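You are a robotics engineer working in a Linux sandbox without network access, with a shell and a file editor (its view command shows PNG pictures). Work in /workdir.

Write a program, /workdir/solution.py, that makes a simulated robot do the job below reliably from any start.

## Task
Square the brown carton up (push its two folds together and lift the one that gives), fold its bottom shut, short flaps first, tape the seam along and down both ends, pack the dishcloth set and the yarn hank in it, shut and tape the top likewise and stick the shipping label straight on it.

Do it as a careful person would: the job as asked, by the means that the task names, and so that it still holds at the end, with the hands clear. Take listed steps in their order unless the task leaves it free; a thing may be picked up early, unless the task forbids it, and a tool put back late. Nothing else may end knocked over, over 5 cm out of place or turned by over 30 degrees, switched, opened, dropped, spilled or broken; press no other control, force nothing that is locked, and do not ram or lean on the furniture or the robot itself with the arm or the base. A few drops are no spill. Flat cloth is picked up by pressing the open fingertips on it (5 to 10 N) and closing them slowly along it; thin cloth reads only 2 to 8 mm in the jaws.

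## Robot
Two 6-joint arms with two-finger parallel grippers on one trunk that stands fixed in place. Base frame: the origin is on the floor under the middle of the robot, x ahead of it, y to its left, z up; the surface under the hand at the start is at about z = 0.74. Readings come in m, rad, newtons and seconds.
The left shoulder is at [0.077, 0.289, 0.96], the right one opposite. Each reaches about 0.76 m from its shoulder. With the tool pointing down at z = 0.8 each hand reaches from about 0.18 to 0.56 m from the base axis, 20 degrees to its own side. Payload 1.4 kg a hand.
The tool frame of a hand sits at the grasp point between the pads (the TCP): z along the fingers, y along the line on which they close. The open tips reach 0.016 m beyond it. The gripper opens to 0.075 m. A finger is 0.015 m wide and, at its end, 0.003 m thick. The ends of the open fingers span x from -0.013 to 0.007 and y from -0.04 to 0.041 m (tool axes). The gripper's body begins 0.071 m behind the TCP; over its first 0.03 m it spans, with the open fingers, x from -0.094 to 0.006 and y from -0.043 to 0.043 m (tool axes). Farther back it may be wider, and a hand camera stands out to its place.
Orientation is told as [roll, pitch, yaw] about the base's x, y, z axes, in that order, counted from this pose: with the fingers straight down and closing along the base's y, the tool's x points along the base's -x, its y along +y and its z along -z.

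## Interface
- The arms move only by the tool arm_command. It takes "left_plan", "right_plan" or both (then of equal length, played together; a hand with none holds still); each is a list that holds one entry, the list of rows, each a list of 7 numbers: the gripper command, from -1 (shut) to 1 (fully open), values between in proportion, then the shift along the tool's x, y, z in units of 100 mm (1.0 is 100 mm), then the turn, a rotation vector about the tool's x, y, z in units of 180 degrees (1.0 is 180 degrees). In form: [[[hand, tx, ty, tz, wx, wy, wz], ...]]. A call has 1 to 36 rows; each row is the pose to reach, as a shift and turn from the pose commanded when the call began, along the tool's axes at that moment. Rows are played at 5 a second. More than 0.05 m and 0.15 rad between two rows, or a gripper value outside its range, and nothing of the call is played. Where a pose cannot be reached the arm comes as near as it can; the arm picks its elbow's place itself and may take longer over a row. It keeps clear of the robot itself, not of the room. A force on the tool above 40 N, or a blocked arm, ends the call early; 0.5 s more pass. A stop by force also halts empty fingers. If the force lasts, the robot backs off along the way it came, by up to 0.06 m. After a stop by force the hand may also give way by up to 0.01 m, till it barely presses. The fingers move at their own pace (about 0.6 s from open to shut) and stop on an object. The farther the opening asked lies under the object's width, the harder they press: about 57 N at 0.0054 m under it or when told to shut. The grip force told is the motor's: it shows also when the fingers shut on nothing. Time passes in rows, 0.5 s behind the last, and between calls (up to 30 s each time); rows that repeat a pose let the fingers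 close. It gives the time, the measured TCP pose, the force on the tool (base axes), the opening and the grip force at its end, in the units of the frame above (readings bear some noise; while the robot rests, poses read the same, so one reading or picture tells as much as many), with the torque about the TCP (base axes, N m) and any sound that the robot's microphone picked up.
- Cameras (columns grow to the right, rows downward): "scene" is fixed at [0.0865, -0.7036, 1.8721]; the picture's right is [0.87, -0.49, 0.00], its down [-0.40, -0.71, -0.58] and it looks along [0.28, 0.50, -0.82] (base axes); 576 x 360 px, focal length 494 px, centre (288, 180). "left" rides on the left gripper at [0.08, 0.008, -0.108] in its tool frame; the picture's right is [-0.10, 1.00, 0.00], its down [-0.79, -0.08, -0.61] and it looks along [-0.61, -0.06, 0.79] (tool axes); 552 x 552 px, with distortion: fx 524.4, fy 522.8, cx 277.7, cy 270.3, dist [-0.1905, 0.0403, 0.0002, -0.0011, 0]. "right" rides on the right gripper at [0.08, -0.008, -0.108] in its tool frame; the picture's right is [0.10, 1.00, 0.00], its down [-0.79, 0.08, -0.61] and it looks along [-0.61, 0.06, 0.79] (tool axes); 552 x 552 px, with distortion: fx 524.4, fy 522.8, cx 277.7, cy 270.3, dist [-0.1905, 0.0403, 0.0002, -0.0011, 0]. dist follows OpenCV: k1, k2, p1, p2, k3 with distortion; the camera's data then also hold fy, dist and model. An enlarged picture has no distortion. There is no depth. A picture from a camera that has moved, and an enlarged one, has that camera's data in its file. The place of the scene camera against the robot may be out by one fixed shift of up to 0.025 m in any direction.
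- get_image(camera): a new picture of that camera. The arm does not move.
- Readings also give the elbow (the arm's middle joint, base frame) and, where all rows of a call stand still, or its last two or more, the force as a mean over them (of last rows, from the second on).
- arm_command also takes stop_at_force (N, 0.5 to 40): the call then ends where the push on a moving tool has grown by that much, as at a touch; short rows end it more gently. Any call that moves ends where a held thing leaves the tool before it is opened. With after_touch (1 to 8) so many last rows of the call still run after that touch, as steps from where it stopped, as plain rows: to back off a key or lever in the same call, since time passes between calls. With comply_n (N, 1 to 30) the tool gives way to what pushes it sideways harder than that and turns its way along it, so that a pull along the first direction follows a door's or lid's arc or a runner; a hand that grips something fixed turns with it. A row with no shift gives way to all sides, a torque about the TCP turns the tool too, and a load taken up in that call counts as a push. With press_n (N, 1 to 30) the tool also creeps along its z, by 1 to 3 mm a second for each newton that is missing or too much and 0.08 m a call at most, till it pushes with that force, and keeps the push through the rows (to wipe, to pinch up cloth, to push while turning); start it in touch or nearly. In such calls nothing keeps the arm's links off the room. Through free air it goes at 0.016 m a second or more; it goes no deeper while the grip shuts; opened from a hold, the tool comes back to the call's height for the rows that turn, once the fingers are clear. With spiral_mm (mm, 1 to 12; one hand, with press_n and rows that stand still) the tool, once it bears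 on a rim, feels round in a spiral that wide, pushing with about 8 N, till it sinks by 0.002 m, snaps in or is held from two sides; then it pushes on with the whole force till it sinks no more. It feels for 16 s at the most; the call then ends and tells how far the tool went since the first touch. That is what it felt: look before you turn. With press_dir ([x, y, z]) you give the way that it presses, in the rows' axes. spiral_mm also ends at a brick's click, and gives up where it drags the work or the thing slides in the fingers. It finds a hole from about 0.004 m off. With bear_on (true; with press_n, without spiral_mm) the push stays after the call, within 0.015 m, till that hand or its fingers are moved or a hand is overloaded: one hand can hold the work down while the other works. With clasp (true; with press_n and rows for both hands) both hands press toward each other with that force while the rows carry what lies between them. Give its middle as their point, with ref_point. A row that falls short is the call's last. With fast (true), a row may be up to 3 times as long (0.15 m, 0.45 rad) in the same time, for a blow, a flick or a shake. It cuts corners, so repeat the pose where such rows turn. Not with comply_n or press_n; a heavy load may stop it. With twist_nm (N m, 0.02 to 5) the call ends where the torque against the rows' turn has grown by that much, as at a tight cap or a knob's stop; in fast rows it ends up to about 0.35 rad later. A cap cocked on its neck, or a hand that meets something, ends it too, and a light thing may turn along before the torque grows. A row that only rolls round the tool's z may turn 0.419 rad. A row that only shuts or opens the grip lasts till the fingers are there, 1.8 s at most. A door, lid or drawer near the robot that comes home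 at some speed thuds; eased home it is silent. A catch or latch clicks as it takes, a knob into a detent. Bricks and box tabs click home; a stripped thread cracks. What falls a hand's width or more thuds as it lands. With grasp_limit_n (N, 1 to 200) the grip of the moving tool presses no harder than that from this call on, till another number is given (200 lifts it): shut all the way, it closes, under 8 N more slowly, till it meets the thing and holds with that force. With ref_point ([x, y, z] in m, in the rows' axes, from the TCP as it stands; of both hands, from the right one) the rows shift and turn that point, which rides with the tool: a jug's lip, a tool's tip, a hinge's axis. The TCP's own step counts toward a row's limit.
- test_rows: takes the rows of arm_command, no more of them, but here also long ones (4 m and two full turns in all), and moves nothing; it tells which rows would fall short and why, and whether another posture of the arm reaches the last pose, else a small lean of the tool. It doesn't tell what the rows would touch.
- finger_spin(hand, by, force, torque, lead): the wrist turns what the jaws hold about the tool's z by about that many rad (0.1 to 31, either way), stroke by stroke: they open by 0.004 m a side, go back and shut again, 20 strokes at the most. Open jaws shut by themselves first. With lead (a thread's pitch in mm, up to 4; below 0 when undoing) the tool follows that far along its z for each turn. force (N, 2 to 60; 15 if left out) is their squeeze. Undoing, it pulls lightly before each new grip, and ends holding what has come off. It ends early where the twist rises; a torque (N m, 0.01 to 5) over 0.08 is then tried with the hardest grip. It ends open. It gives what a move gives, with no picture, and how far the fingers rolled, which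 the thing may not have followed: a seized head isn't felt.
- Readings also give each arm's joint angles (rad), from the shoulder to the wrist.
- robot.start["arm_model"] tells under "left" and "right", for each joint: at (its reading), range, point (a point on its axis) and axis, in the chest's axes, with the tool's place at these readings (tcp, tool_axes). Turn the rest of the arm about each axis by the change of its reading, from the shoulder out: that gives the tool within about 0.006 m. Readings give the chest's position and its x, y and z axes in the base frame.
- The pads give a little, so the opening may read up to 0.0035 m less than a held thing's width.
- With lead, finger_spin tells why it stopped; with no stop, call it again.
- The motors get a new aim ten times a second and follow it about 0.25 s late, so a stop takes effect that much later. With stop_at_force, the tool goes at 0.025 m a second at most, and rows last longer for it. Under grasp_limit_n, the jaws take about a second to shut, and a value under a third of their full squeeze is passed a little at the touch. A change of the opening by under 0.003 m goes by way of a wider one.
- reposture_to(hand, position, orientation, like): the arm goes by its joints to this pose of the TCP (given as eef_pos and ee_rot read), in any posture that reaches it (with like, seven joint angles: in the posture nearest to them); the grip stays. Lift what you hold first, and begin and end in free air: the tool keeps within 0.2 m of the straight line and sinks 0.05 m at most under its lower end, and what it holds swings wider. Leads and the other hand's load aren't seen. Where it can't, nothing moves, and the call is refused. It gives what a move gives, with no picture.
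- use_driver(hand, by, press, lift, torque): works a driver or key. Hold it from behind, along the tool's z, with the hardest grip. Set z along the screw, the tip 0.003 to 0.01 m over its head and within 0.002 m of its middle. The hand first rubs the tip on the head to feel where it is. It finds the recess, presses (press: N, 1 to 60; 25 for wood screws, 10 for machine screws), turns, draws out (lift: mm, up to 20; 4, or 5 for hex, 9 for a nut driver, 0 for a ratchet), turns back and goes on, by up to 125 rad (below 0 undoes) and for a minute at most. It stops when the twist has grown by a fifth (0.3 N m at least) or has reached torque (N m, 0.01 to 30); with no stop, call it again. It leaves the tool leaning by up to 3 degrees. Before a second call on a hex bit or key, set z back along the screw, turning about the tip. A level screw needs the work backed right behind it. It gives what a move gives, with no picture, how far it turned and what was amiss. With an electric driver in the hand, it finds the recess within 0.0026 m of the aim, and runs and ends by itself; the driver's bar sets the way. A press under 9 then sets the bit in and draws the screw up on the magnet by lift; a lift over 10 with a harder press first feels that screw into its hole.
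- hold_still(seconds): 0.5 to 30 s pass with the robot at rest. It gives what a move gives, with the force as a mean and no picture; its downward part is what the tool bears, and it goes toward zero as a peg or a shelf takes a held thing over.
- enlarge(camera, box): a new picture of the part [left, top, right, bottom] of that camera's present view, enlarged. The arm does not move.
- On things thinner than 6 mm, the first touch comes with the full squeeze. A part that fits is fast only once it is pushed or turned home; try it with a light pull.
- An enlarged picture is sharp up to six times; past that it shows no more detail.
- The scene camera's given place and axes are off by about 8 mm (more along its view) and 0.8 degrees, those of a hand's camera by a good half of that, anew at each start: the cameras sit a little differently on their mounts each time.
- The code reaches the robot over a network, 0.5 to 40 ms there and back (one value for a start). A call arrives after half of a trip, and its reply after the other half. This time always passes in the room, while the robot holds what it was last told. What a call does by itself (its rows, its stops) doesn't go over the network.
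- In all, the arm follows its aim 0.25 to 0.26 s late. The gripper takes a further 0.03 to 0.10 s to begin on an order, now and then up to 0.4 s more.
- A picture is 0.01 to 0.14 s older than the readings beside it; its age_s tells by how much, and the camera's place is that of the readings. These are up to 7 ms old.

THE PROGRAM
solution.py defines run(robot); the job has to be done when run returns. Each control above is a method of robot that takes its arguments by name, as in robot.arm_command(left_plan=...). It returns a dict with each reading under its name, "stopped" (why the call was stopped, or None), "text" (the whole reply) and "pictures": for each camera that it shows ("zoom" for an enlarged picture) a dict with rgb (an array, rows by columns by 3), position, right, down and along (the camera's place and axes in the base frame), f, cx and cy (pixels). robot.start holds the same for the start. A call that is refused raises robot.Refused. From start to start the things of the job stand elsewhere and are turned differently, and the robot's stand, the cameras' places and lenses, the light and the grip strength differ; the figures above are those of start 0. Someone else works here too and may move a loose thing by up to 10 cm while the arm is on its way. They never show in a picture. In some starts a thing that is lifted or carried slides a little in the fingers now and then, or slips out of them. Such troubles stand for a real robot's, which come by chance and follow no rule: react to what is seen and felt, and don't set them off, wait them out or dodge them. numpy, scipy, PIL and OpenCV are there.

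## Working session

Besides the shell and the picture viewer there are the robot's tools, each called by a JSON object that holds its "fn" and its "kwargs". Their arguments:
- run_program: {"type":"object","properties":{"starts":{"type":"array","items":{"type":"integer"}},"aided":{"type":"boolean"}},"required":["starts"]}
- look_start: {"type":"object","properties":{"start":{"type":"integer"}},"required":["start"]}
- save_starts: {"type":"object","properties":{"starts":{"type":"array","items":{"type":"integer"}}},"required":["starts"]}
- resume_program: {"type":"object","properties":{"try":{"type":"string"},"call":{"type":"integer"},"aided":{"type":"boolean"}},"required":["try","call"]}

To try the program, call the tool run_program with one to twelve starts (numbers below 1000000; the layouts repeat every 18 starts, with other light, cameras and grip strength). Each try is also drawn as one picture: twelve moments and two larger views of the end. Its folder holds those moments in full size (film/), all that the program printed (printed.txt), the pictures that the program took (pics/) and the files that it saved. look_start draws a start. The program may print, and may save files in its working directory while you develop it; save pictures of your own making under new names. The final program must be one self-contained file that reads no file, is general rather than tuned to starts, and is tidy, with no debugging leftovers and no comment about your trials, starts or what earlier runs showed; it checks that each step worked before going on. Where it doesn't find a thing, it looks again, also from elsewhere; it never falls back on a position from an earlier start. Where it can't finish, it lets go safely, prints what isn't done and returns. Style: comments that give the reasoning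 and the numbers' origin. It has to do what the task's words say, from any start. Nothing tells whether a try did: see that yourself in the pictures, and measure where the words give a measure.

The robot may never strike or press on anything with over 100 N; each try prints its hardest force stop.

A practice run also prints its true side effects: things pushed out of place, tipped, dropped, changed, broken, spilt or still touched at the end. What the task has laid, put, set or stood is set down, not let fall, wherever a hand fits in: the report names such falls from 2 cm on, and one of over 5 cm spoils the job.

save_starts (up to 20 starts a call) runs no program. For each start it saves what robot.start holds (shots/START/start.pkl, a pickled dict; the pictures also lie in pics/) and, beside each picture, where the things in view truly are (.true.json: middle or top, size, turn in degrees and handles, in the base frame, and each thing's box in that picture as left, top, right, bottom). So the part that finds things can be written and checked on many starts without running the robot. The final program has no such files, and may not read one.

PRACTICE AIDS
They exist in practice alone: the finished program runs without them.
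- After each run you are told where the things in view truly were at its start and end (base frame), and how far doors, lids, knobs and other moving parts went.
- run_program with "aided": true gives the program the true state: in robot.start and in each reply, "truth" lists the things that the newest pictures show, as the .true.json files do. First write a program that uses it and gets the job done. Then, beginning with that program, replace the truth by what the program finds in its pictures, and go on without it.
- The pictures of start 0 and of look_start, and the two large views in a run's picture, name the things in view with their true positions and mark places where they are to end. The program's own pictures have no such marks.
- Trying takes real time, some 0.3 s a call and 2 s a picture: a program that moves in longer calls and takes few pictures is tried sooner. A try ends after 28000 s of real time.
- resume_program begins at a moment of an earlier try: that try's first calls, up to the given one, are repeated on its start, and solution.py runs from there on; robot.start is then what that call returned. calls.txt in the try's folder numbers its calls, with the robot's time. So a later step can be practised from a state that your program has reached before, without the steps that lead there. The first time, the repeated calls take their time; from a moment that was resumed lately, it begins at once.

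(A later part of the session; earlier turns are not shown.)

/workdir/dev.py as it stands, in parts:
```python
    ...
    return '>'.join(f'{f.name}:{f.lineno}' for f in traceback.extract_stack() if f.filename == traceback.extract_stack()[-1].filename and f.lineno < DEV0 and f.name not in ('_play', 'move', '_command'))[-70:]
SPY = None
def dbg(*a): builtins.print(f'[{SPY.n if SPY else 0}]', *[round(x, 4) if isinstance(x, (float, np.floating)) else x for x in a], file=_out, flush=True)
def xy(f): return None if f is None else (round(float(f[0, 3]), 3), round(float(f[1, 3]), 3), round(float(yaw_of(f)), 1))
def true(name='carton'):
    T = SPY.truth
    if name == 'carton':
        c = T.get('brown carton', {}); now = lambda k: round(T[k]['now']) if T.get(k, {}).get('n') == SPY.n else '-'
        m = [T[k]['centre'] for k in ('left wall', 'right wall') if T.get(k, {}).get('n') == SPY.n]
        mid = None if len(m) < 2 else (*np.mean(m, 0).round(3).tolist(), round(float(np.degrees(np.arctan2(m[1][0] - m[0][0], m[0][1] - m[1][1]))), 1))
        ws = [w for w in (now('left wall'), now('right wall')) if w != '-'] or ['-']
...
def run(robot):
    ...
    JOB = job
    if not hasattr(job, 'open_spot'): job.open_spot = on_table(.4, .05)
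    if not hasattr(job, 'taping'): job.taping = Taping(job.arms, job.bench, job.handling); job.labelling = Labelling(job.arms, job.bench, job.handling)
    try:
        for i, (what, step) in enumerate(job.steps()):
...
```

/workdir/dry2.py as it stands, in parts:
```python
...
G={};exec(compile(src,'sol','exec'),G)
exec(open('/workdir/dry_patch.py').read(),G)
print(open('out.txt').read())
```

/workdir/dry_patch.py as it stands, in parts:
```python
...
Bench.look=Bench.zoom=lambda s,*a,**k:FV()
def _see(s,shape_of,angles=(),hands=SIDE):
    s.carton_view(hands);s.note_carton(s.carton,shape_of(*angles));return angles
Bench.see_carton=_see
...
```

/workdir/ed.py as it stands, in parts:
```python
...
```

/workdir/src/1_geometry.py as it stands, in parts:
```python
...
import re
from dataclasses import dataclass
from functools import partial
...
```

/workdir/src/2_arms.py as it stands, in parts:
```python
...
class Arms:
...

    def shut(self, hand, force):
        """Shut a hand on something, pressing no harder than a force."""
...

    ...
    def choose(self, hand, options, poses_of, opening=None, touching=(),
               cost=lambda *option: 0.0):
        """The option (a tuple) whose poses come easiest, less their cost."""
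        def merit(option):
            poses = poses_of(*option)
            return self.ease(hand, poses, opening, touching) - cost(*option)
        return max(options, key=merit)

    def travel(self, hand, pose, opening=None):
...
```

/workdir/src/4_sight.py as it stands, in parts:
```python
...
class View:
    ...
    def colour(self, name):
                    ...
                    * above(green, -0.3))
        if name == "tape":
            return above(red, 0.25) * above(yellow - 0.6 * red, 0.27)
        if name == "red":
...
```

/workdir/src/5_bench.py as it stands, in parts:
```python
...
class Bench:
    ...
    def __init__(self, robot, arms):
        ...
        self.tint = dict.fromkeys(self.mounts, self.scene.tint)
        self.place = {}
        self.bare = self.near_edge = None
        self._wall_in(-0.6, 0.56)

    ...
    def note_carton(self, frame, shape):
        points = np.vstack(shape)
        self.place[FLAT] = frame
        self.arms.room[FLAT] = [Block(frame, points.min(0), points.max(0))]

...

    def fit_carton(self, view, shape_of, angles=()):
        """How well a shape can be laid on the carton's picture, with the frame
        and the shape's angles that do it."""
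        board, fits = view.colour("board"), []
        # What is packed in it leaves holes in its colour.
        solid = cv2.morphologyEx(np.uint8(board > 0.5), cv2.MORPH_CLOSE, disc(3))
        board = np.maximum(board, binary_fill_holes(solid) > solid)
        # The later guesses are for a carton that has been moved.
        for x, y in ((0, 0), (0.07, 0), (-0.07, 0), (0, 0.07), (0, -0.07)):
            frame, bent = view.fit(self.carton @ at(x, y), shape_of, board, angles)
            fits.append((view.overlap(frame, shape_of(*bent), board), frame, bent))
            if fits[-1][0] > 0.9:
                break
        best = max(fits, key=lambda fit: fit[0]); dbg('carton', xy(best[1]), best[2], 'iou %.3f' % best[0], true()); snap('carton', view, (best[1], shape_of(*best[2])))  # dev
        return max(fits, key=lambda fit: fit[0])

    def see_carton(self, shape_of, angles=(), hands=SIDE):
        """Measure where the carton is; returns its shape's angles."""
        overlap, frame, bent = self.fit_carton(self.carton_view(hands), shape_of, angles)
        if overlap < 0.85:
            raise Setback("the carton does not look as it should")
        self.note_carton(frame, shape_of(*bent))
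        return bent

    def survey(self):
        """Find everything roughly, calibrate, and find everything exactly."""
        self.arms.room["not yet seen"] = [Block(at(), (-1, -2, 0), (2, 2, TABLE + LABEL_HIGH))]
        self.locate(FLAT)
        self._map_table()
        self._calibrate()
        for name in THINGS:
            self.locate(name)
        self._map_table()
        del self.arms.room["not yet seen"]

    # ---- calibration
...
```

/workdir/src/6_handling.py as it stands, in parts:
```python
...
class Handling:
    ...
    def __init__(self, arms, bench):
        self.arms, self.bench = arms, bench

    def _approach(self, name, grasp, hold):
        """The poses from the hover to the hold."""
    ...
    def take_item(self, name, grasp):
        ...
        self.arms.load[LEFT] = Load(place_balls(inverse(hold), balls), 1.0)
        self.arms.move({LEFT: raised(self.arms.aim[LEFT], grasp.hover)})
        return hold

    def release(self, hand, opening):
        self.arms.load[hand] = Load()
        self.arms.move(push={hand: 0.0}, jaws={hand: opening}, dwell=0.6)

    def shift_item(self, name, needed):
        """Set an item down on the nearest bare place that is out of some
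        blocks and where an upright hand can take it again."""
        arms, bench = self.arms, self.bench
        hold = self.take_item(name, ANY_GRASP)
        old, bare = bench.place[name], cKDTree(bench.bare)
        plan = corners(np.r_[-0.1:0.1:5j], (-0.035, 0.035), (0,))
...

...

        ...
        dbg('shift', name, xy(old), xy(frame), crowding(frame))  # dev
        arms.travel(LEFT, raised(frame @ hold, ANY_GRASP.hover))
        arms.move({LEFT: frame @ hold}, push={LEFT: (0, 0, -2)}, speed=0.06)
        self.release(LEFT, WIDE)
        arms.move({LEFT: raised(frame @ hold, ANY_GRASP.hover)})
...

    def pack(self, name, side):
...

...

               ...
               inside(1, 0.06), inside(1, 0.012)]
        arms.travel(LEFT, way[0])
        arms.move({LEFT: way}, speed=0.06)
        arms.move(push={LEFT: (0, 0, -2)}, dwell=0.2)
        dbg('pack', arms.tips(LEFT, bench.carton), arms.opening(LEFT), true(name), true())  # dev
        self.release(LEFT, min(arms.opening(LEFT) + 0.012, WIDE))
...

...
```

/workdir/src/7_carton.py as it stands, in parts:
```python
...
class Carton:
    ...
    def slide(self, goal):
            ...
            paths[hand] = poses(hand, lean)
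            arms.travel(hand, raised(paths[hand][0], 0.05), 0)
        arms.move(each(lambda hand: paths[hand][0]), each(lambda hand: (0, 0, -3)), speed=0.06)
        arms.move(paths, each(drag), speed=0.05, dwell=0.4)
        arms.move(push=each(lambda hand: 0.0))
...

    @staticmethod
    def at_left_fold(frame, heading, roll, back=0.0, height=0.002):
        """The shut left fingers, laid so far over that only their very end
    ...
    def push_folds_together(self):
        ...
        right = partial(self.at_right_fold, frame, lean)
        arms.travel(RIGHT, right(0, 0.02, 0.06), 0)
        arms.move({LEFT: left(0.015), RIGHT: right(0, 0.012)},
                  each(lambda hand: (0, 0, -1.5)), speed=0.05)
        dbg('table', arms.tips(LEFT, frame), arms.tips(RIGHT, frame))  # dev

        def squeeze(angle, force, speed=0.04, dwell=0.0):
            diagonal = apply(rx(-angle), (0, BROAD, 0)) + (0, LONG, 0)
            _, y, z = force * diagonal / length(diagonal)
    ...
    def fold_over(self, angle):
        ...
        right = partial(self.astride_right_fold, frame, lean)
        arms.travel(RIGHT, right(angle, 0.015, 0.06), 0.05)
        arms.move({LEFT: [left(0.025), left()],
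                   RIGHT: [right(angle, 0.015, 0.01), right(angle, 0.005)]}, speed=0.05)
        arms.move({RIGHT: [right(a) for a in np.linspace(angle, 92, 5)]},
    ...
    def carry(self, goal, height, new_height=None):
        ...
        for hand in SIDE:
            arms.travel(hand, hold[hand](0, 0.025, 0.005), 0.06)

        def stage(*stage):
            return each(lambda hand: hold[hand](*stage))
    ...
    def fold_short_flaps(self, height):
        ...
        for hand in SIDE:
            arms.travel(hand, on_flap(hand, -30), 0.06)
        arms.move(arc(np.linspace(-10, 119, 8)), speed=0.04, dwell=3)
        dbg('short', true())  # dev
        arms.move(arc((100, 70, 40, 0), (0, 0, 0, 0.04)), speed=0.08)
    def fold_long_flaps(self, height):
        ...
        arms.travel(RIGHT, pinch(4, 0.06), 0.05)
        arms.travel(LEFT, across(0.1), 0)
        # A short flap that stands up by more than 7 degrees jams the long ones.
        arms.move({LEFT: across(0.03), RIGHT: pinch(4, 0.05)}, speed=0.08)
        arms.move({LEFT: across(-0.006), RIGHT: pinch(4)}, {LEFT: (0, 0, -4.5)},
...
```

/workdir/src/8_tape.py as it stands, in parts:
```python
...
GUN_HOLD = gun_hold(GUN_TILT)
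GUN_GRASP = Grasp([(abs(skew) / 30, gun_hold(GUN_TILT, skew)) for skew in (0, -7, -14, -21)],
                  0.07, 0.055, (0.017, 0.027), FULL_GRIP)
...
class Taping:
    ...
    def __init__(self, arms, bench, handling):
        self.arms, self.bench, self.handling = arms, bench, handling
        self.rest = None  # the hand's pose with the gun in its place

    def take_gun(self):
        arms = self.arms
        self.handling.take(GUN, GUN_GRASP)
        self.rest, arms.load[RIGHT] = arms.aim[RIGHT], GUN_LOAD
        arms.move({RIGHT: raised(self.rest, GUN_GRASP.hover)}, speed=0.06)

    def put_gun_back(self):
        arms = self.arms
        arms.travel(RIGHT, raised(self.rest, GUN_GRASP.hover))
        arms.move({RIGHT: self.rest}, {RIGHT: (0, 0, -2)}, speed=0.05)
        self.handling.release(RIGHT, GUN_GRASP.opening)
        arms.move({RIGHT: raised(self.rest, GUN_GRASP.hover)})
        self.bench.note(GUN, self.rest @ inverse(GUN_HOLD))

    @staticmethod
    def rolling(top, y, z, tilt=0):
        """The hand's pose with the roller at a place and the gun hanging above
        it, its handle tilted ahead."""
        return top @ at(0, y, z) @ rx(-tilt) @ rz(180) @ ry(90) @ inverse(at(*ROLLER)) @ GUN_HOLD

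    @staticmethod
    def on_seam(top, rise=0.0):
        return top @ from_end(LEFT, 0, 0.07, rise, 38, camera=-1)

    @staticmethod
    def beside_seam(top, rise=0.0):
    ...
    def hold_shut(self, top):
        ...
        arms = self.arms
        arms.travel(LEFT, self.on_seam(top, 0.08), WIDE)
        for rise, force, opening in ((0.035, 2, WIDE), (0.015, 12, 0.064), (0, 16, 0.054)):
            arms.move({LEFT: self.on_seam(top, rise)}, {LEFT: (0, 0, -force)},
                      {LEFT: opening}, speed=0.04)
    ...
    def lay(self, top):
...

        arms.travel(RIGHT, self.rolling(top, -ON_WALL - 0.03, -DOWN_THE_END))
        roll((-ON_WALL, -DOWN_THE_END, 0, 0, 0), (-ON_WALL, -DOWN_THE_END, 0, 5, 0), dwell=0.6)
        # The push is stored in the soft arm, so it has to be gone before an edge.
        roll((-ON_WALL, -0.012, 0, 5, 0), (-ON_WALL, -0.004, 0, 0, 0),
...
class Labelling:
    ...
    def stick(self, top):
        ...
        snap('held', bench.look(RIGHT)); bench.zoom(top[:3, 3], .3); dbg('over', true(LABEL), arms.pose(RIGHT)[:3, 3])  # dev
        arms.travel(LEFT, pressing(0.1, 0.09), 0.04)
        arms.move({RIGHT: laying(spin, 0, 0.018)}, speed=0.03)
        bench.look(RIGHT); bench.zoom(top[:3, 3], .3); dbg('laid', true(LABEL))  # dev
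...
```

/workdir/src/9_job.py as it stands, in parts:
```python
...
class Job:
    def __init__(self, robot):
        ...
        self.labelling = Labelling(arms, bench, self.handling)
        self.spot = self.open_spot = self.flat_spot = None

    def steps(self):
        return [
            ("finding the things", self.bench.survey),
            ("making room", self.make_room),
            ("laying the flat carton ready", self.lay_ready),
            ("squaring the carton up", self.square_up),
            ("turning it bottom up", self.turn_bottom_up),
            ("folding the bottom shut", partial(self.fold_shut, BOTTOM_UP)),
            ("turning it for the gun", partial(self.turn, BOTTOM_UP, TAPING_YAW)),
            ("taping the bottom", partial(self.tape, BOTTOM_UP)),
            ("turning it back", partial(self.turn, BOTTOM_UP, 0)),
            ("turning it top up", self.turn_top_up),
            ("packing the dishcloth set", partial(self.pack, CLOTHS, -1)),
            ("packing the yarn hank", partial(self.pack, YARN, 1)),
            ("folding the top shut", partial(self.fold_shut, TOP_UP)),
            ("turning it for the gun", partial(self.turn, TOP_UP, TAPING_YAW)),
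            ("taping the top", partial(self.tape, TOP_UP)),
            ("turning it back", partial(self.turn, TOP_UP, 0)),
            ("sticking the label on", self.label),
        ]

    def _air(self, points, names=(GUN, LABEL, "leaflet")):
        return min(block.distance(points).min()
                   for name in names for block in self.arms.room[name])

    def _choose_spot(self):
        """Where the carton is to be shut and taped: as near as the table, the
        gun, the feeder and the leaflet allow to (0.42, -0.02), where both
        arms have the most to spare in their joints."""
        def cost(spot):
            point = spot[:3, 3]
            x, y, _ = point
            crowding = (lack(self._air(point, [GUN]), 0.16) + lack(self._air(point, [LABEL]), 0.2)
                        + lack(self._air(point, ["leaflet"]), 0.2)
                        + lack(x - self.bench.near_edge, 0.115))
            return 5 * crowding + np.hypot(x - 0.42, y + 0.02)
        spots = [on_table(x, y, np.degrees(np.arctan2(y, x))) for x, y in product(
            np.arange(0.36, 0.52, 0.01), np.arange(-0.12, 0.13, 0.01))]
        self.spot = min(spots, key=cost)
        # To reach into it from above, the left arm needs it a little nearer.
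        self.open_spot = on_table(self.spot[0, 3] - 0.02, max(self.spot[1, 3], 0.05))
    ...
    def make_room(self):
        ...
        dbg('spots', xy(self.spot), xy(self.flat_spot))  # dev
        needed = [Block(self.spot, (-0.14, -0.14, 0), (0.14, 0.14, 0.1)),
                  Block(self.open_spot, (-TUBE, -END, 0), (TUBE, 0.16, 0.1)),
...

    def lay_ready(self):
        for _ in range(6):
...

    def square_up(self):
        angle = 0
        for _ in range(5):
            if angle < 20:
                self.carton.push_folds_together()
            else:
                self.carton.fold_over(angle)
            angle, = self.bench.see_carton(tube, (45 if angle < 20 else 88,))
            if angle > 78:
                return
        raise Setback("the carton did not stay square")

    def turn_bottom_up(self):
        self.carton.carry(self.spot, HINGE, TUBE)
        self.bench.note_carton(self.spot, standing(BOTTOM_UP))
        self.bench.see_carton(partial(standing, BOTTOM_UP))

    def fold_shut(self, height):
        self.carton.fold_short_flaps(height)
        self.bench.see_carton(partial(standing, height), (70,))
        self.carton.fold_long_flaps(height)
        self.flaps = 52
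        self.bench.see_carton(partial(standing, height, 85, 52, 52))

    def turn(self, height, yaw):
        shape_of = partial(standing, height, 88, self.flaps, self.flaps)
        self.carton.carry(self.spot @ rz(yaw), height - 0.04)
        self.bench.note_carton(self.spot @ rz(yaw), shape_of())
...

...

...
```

View /workdir/v/a.png

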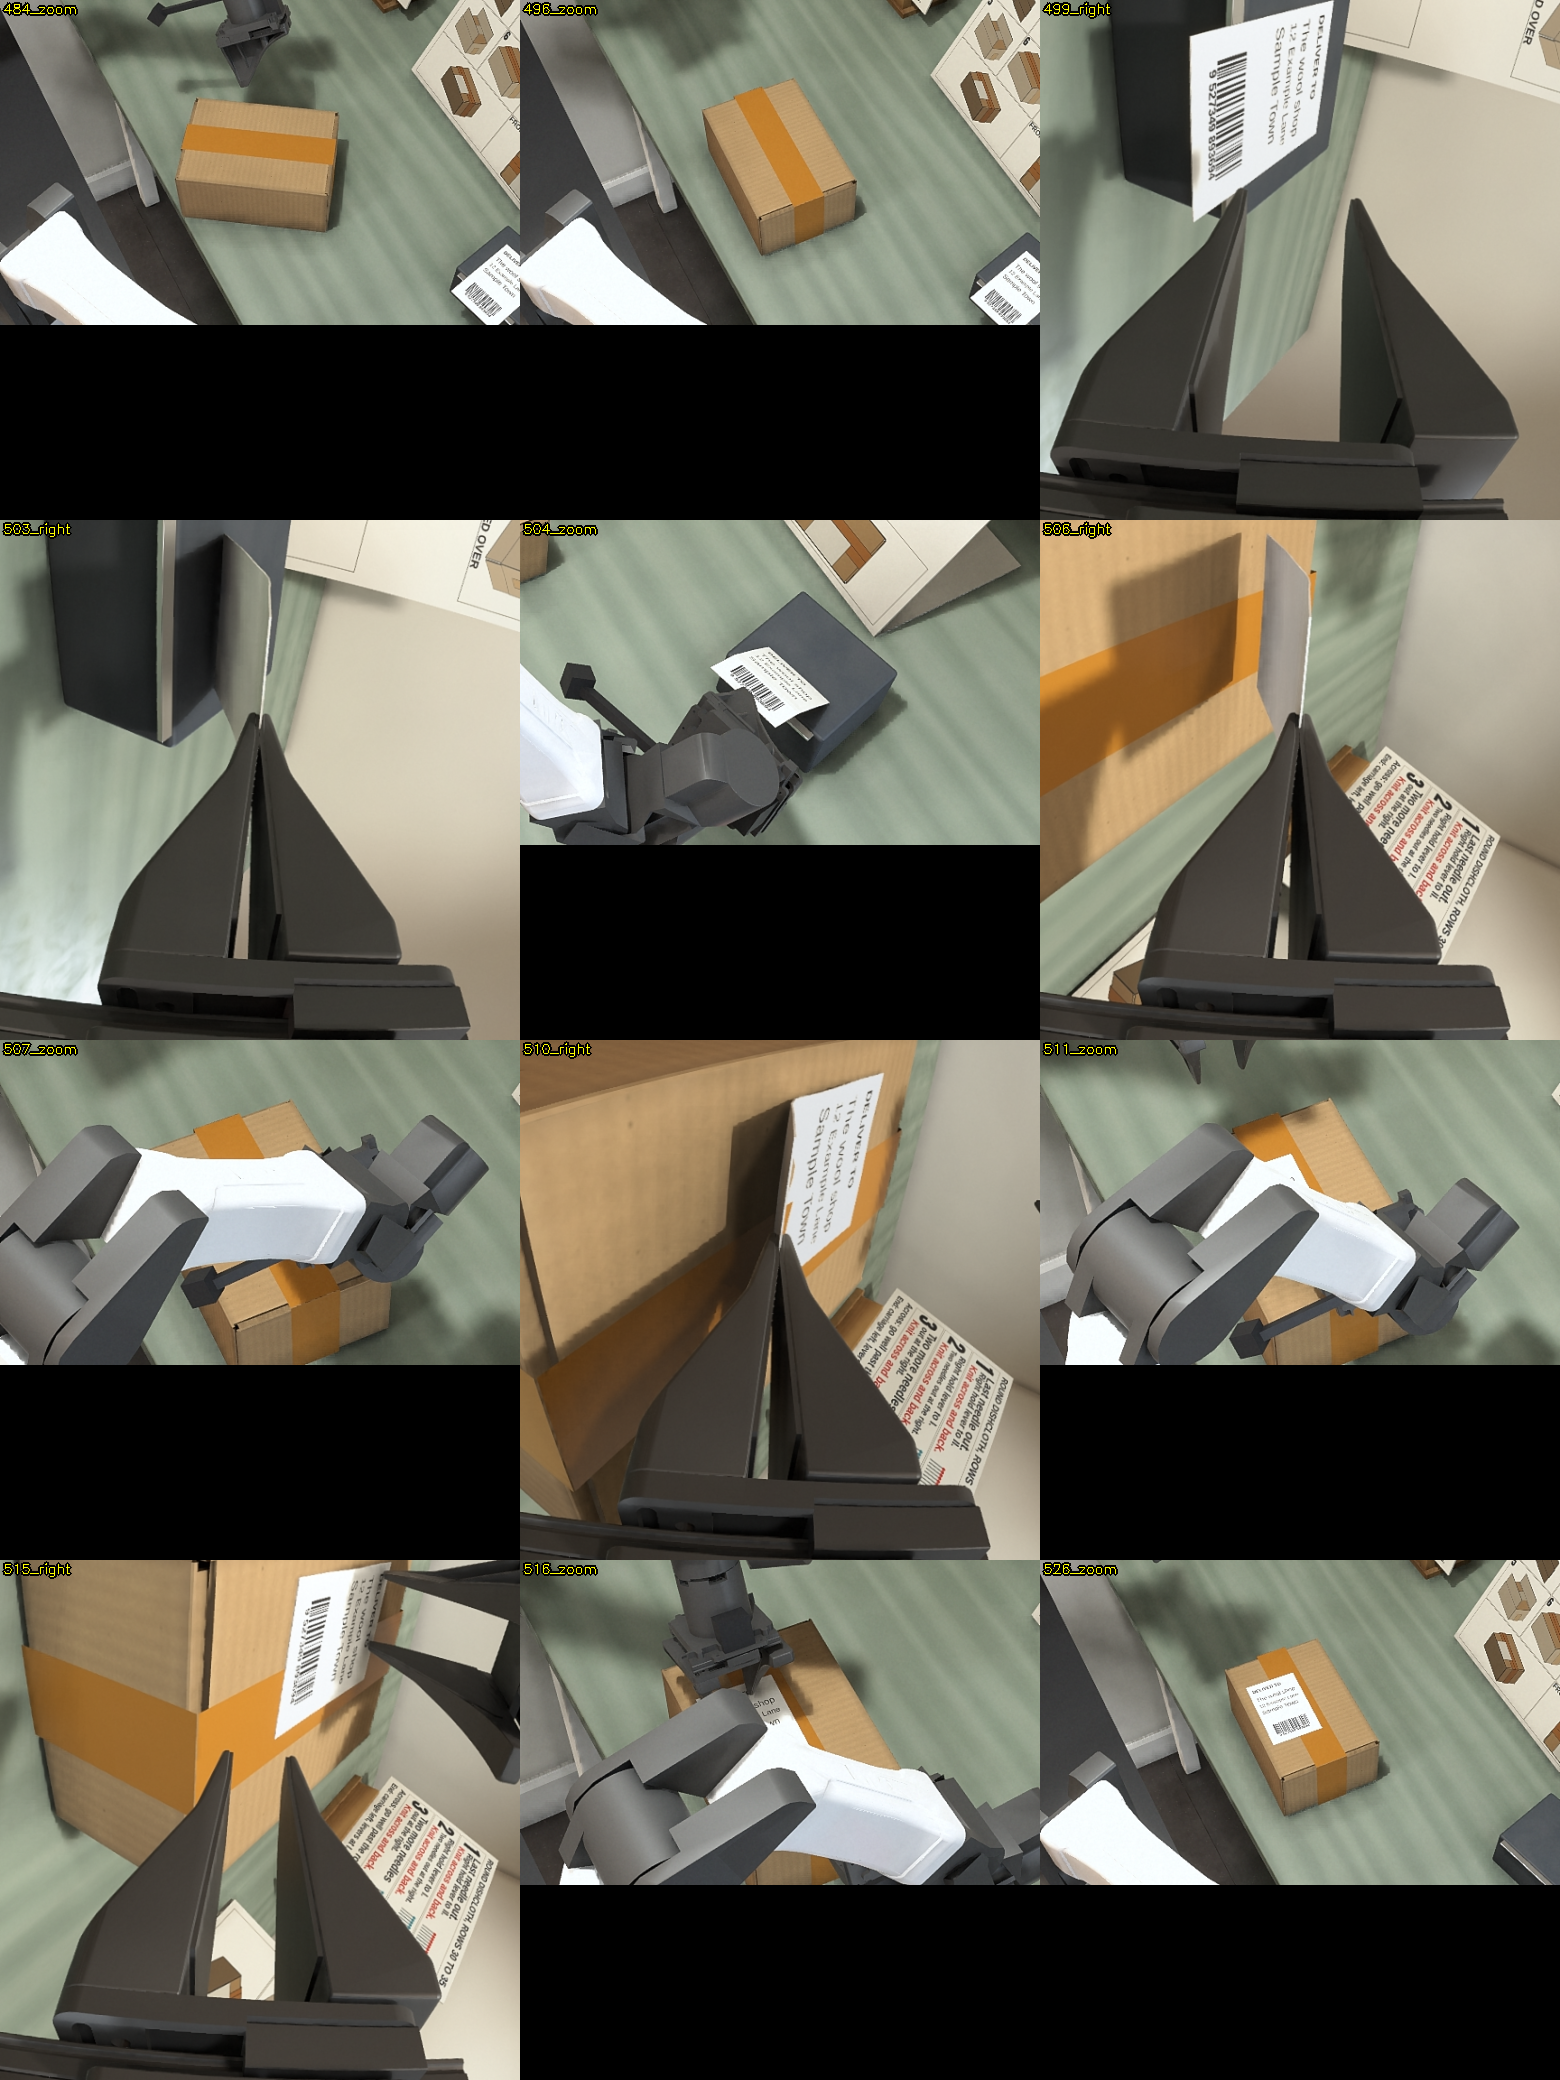

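```bash
cd /workdir && cp -r src src_ok0 && cat > /tmp/e.py <<'EOF'
from ed import *
# --- bench
sub(5,'''        self.place = {}
''','''        self.place = {}
        self.shape = THINGS[FLAT].looks[0][1]  # the carton's, as it was last seen
''')
sub(5,'''        self.place[FLAT] = frame
''','''        self.place[FLAT], self.shape = frame, shape
''')
cut(5,'    def fit_carton(self','    def survey(self)','''    def fit_carton(self, view, shape_of, angles=()):
        """How well a shape can be laid on the carton's picture, with the frame
        and the shape's angles that do it."""
        board, fits = view.colour("carton"), []
        # The later guesses are for a carton that has been moved.
        for x, y in ((0, 0), (0.07, 0), (-0.07, 0), (0, 0.07), (0, -0.07)):
            frame, bent = view.fit(self.carton @ at(x, y), shape_of, board, angles)
            fits.append((view.overlap(frame, shape_of(*bent), board), frame, bent))
            if fits[-1][0] > 0.9:
                break
        best = max(fits, key=lambda fit: fit[0]); dbg('carton', xy(best[1]), best[2], 'iou %.3f' % best[0], true()); snap('carton', view, (best[1], shape_of(*best[2])))  # dev
        return max(fits, key=lambda fit: fit[0])

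    def see_carton(self, shape_of=None, angles=()):
        """Measure where the carton is, in the shape that was last noted or in
        a new one; returns that shape's angles."""
        shape_of = shape_of or self.shape.copy
        overlap, frame, bent = self.fit_carton(self.carton_view(), shape_of, angles)
        if overlap < 0.85:
            raise Setback("the carton does not look as it should")
        self.note_carton(frame, shape_of(*bent))
        return bent

    def confirm_carton(self):
        """Look past the hands, which are about to touch the carton, whether it
        has been moved while they were on their way."""
        view = self.carton_view(hands=())
        overlap = view.overlap(self.carton, self.shape, view.colour("carton"))
        dbg('confirm %.2f' % overlap, 'seen %.2f' % view.judge(self.carton, self.shape, view.open)[0])  # dev
        if overlap < 0.88:
            better, frame, _ = self.fit_carton(view, self.shape.copy)
            if better > max(overlap + 0.06, 0.85) and apart(frame, self.carton) > 0.012:
                raise Setback("the carton has been moved")

''')
sub(4,'''        if name == "tape":
''','''        if name == "carton":  # board, with the holes that packed things leave
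            board = self.colour("board")
            solid = cv2.morphologyEx(np.uint8(board > 0.5), cv2.MORPH_CLOSE, disc(3))
            return np.maximum(board, binary_fill_holes(solid) > solid)
        if name == "tape":
''')
# --- arms
sub(2,'''               cost=lambda *option: 0.0):
        """The option (a tuple) whose poses come easiest, less their cost."""
        def merit(option):
            poses = poses_of(*option)
            return self.ease(hand, poses, opening, touching) - cost(*option)
''','''               cost=lambda *option: 0.0):
        """The option (a tuple) whose poses come easiest, less their cost. The
        last fifth of the ease counts five times."""
        def merit(option):
            ease = self.ease(hand, poses_of(*option), opening, touching)
            return ease + 4 * min(ease - 0.2, 0) - cost(*option)
''')
sub(2,'''    def shut(self, hand, force):''','''    def back_off(self, hand):
        """Stop pushing, let go of what is only pinched, and draw back."""
        empty = not self.load[hand].weight
        self.move(push={hand: 0.0}, dwell=0.4,
                  jaws={hand: max(self.jaws[hand], 0.015)} if empty else None)
        way = [at(z=0.3 * back) @ self.aim[hand] @ at(z=-back) for back in np.r_[0:0.06:7j]]
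        clear = self.gaps(hand, joints_of(hand, way)[0]).min(1) >= min(
            self.gaps(hand, self.joints(hand)).min(), 0.01)
        self.move({hand: way[np.flatnonzero(clear & (self.solve(hand, way)[1] > 0)).max(initial=0)]},
                  speed=0.05)

    def shut(self, hand, force):''')
# --- carton
sub(7,'''            arms.travel(hand, raised(paths[hand][0], 0.05), 0)
''','''            arms.travel(hand, raised(paths[hand][0], 0.05), 0)
        self.bench.confirm_carton()
''')
sub(7,'''        arms.travel(RIGHT, right(0, 0.02, 0.06), 0)
''','''        arms.travel(RIGHT, right(0, 0.02, 0.06), 0)
        self.bench.confirm_carton()
''')
sub(7,'''        arms.travel(RIGHT, right(angle, 0.015, 0.06), 0.05)
''','''        arms.travel(RIGHT, right(angle, 0.015, 0.06), 0.05)
        self.bench.confirm_carton()
''')
sub(7,'''            arms.travel(hand, hold[hand](0, 0.025, 0.005), 0.06)
''','''            arms.travel(hand, hold[hand](0, 0.025, 0.005), 0.06)
        self.bench.confirm_carton()
''')
sub(7,'''            arms.travel(hand, on_flap(hand, -30), 0.06)
''','''            arms.travel(hand, on_flap(hand, -30), 0.06)
        self.bench.confirm_carton()
''')
sub(7,'''        arms.travel(LEFT, across(0.1), 0)
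''','''        arms.travel(LEFT, across(0.1), 0)
        self.bench.confirm_carton()
''')
sub(7,'''speed=0.05)



''','''speed=0.05)

''')
sub(6,'''        arms.travel(LEFT, way[0])
''','''        arms.travel(LEFT, way[0])
        bench.confirm_carton()
        inhand(LEFT, name, hold)  # dev
''')
sub(6,'''        arms.travel(LEFT, raised(frame @ hold, ANY_GRASP.hover))
''','''        arms.travel(LEFT, raised(frame @ hold, ANY_GRASP.hover))
        inhand(LEFT, name, hold)  # dev
''')
# --- gun
sub(8,'abs(skew) / 30, gun_hold(GUN_TILT, skew)) for skew in (0, -7, -14, -21)','abs(skew) / 12, gun_hold(GUN_TILT, skew)) for skew in range(0, -25, -4)')
cut(8,'        self.rest = None','    @staticmethod\n    def rolling','''
    def take_gun(self):
        arms = self.arms
        self.handling.take(GUN, GUN_GRASP)
        arms.load[RIGHT] = GUN_LOAD
        inhand(RIGHT, GUN, GUN_HOLD)  # dev
        arms.move({RIGHT: raised(arms.aim[RIGHT], GUN_GRASP.hover)}, speed=0.06)

    def put_gun_back(self):
        """Lay it where it was, and as nearly that way round as the wrist turns."""
        def poses(skew):
            pose = self.bench.place[GUN] @ at(0.09) @ rz(skew) @ at(-0.09) @ GUN_HOLD
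            return [raised(pose, GUN_GRASP.hover), pose]

        arms = self.arms
        above, down = poses(*arms.choose(RIGHT, product(range(0, -25, -2)), poses, 0.055,
                                         ("table",), lambda skew: abs(skew) / 12))
        arms.travel(RIGHT, above)
        inhand(RIGHT, GUN, GUN_HOLD)  # dev
        arms.move({RIGHT: down}, {RIGHT: (0, 0, -2)}, speed=0.05)
        self.handling.release(RIGHT, GUN_GRASP.opening)
        arms.move({RIGHT: above})
        self.bench.note(GUN, down @ inverse(GUN_HOLD))

''')
sub(8,'''        arms.travel(LEFT, self.on_seam(top, 0.08), WIDE)
''','''        arms.travel(LEFT, self.on_seam(top, 0.08), WIDE)
        self.bench.confirm_carton()
''')
sub(8,'''        arms.travel(RIGHT, self.rolling(top, -ON_WALL - 0.03, -DOWN_THE_END))
''','''        arms.travel(RIGHT, self.rolling(top, -ON_WALL - 0.03, -DOWN_THE_END))
        inhand(RIGHT, GUN, GUN_HOLD)  # dev
''')
sub(8,'''        arms.travel(LEFT, pressing(0.1, 0.09), 0.04)
''','''        arms.travel(LEFT, pressing(0.1, 0.09), 0.04)
''')
# --- job
cut(9,'    def steps(self):','    def _air(','''    def steps(self):
        def shutting(face, height):
            return [(f"folding the {face}'s short flaps", partial(self.fold_short_flaps, height)),
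                    (f"folding the {face}'s long flaps", partial(self.fold_long_flaps, height)),
                    ("turning the carton for the gun", partial(self.turn, height, TAPING_YAW)),
                    (f"taping the {face}", partial(self.tape, height)),
                    ("turning the carton back", partial(self.turn, height, 0))]

        return [
            ("finding the things", self.bench.survey),
            ("making room", self.make_room),
            ("squaring the carton up", self.square_up),
            ("turning it bottom up", partial(self.tumble, HINGE, TUBE, standing(BOTTOM_UP))),
            *shutting("bottom", BOTTOM_UP),
            ("laying it on its side", partial(self.tumble, TUBE, HINGE, lying_shut())),
            ("turning it top up", partial(self.tumble, HINGE, TOP_UP / 2, standing(TOP_UP))),
            ("packing the dishcloth set", partial(self.pack, CLOTHS, -1)),
            ("packing the yarn hank", partial(self.pack, YARN, 1)),
            *shutting("top", TOP_UP),
            ("sticking the label on", self.label)]

    def attempt(self, step, tries=3):
        """Do a step; after a setback, draw back, look, and do it again."""
        try:
            step()
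        except Setback as setback:
            print("Setback:", setback)
            dbg('SETBACK', where_of(setback), setback, true())  # dev
            if tries == 1:
                raise
            self.let_go()
            if self.spot is not None:
                self.bench.see_carton()
            self.attempt(step, tries - 1)

    def let_go(self):
        """Take the hands off the work and lay down what they hold."""
        for hand in (RIGHT, LEFT):
            self.arms.back_off(hand)
        if self.arms.load[RIGHT] is GUN_LOAD:
            self.taping.put_gun_back()
        if self.handling.held:
            self.handling.set_down(self.needed)

''')
sub(9,'self.spot = self.open_spot = self.flat_spot = None','''self.spot = self.open_spot = self.flat_spot = None
        self.needed = []  # the room that the carton and the left hand need
        self.wall_angle = 0''')
cut(9,'        needed = [Block','    def lay_ready','''        self.needed = [Block(self.spot, (-0.14, -0.14, 0), (0.14, 0.14, 0.1)),
                       Block(self.open_spot, (-TUBE, -END, 0), (TUBE, 0.16, 0.1)),
                       Block(self.flat_spot, (-TUBE, FOLD, 0), (TUBE, 0.18, 0.1)),
                       Block(self.flat_spot, (-0.02, 0, 0), (0.1, 0.27, 0.1))]
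        plan = corners(np.r_[-0.095:0.095:7j], (-0.027, 0.027), (0,))
        for name in (CLOTHS, YARN):
            points = apply(self.bench.place[name], plan)
            if min(block.distance(points).min() for block in self.needed) < 0.01:
                self.handling.take_item(name, ANY_GRASP)
                self.handling.set_down(self.needed)

''')
cut(9,'    def square_up(self):',None,'''    def square_up(self):
        for _ in range(5):
            if self.wall_angle < 20:
                if self.wall_angle == 0:
                    self.lay_ready()
                self.carton.push_folds_together()
            else:
                self.carton.fold_over(self.wall_angle)
            self.wall_angle, = self.bench.see_carton(tube, (45 if self.wall_angle < 20 else 88,))
            if self.wall_angle > 78:
                return
        raise Setback("the carton did not stay square")

    def tumble(self, height, new_height, shape):
        self.carton.carry(self.open_spot, height, new_height)
        self.bench.note_carton(self.open_spot, shape)
        self.bench.see_carton()

    def turn(self, height, yaw):
        self.carton.carry(self.spot @ rz(yaw), height - 0.04)
        self.bench.note_carton(self.spot @ rz(yaw), self.bench.shape)
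        self.bench.see_carton()

    def fold_short_flaps(self, height):
        self.carton.fold_short_flaps(height)
        self.bench.see_carton(partial(standing, height, 68))

    def fold_long_flaps(self, height):
        self.carton.fold_long_flaps(height)
        self.bench.see_carton(partial(standing, height, 87, 52, 52))

    def tape(self, height):
        top = self.bench.carton @ at(z=height)
        self.taping.hold_shut(top)
        self.bench.note_carton(self.bench.carton, standing(height, 90, 90, 90))
        self.taping.take_gun()
        self.taping.lay(top)
        self.taping.put_gun_back()
        self.bench.see_carton()

    def pack(self, name, side):
        if not self.handling.within_reach(name, UPRIGHT_GRASP):
            self.handling.take_item(name, ANY_GRASP)
            self.handling.set_down([])
        self.handling.pack(name, side)
        self.bench.see_carton()

    def label(self):
        self.labelling.stick(self.bench.carton @ at(z=TOP_UP))
        self.bench.see_carton()


def run(robot):
    job = Job(robot)
    steps = job.steps()
    try:
        while steps:
            job.attempt(steps[0][1])
            del steps[0]
        print("The carton is packed, taped and labelled.")
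    except (Setback, robot.Refused):
        print("Not done:", "; ".join(what for what, _ in steps))
        with suppress(Setback, robot.Refused):
            job.let_go()


''')
sub(1,'from dataclasses','from contextlib import suppress\nfrom dataclasses')
# --- handling
sub(6,'''        self.arms, self.bench = arms, bench
''','''        self.arms, self.bench = arms, bench
        self.held = None  # the item in the left hand, and the hold on it
''')
sub(6,'''        self.arms.move({LEFT: raised(self.arms.aim[LEFT], grasp.hover)})
        return hold
''','''        self.held = name, hold
        self.arms.move({LEFT: raised(self.arms.aim[LEFT], grasp.hover)})
        inhand(LEFT, name, hold)  # dev
        return hold
''')
sub(6,'''        self.arms.load[hand] = Load()
''','''        self.arms.load[hand] = Load()
        if hand == LEFT:
            self.held = None
''')
sub(6,'''    def shift_item(self, name, needed):
        """Set an item down''','''    def set_down(self, needed):
        """Set the item down''')
sub(6,'''        hold = self.take_item(name, ANY_GRASP)
''','''        name, hold = self.held
''')
# --- dev
sub('dev.py','''    if not hasattr(job, 'open_spot'): job.open_spot = on_table(.4, .05)
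    if not hasattr(job, 'taping'): job.taping = Taping(job.arms, job.bench, job.handling); job.labelling = Labelling(job.arms, job.bench, job.handling)
''','')
sub('dev.py','            step()\n','            job.attempt(step)\n')
sub('dev.py','SPY = None\n','''SPY = None
def where_of(e): return '>'.join(f'{f.name}:{f.lineno}' for f in traceback.extract_tb(e.__traceback__) if f.lineno < DEV0 and f.name not in ('_play', 'move', '_run', 'attempt'))
def inhand(hand, name, hold):
    v = JOB.bench.look(hand); t = true(name); F = JOB.arms.pose(hand) @ inverse(hold)
    if not hasattr(v, 'rgb'): return
    T = SPY.truth.get({'tape gun': 'red tape gun'}.get(name, name))
    dbg('inhand', name, JOB.arms.opening(hand), *([(1000 * apply(inverse(F), p)).round() for p in [T['centre']] + T.get('handles', [])] + [t[-1]] if T else []))
    snap('inhand', v, *[(F, l[1]) for l in THINGS[name].looks], extra=(name,))
''')
EOF
PYTHONPATH=. python3 /tmp/e.py; python3 build.py
```

```text
(no output)
```

```bash
cd /workdir && python3 - <<'EOF'
from ed import *
sub('dry_patch.py','''def _see(s,shape_of,angles=(),hands=SIDE):
    s.carton_view(hands);''','''Bench.confirm_carton=lambda s:None
Bench.locate=lambda s,*a,**k:None
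def _see(s,shape_of=None,angles=(),hands=SIDE):
    shape_of=shape_of or s.shape.copy
    s.carton_view(hands);''')
EOF
```

```text
(no output)
```

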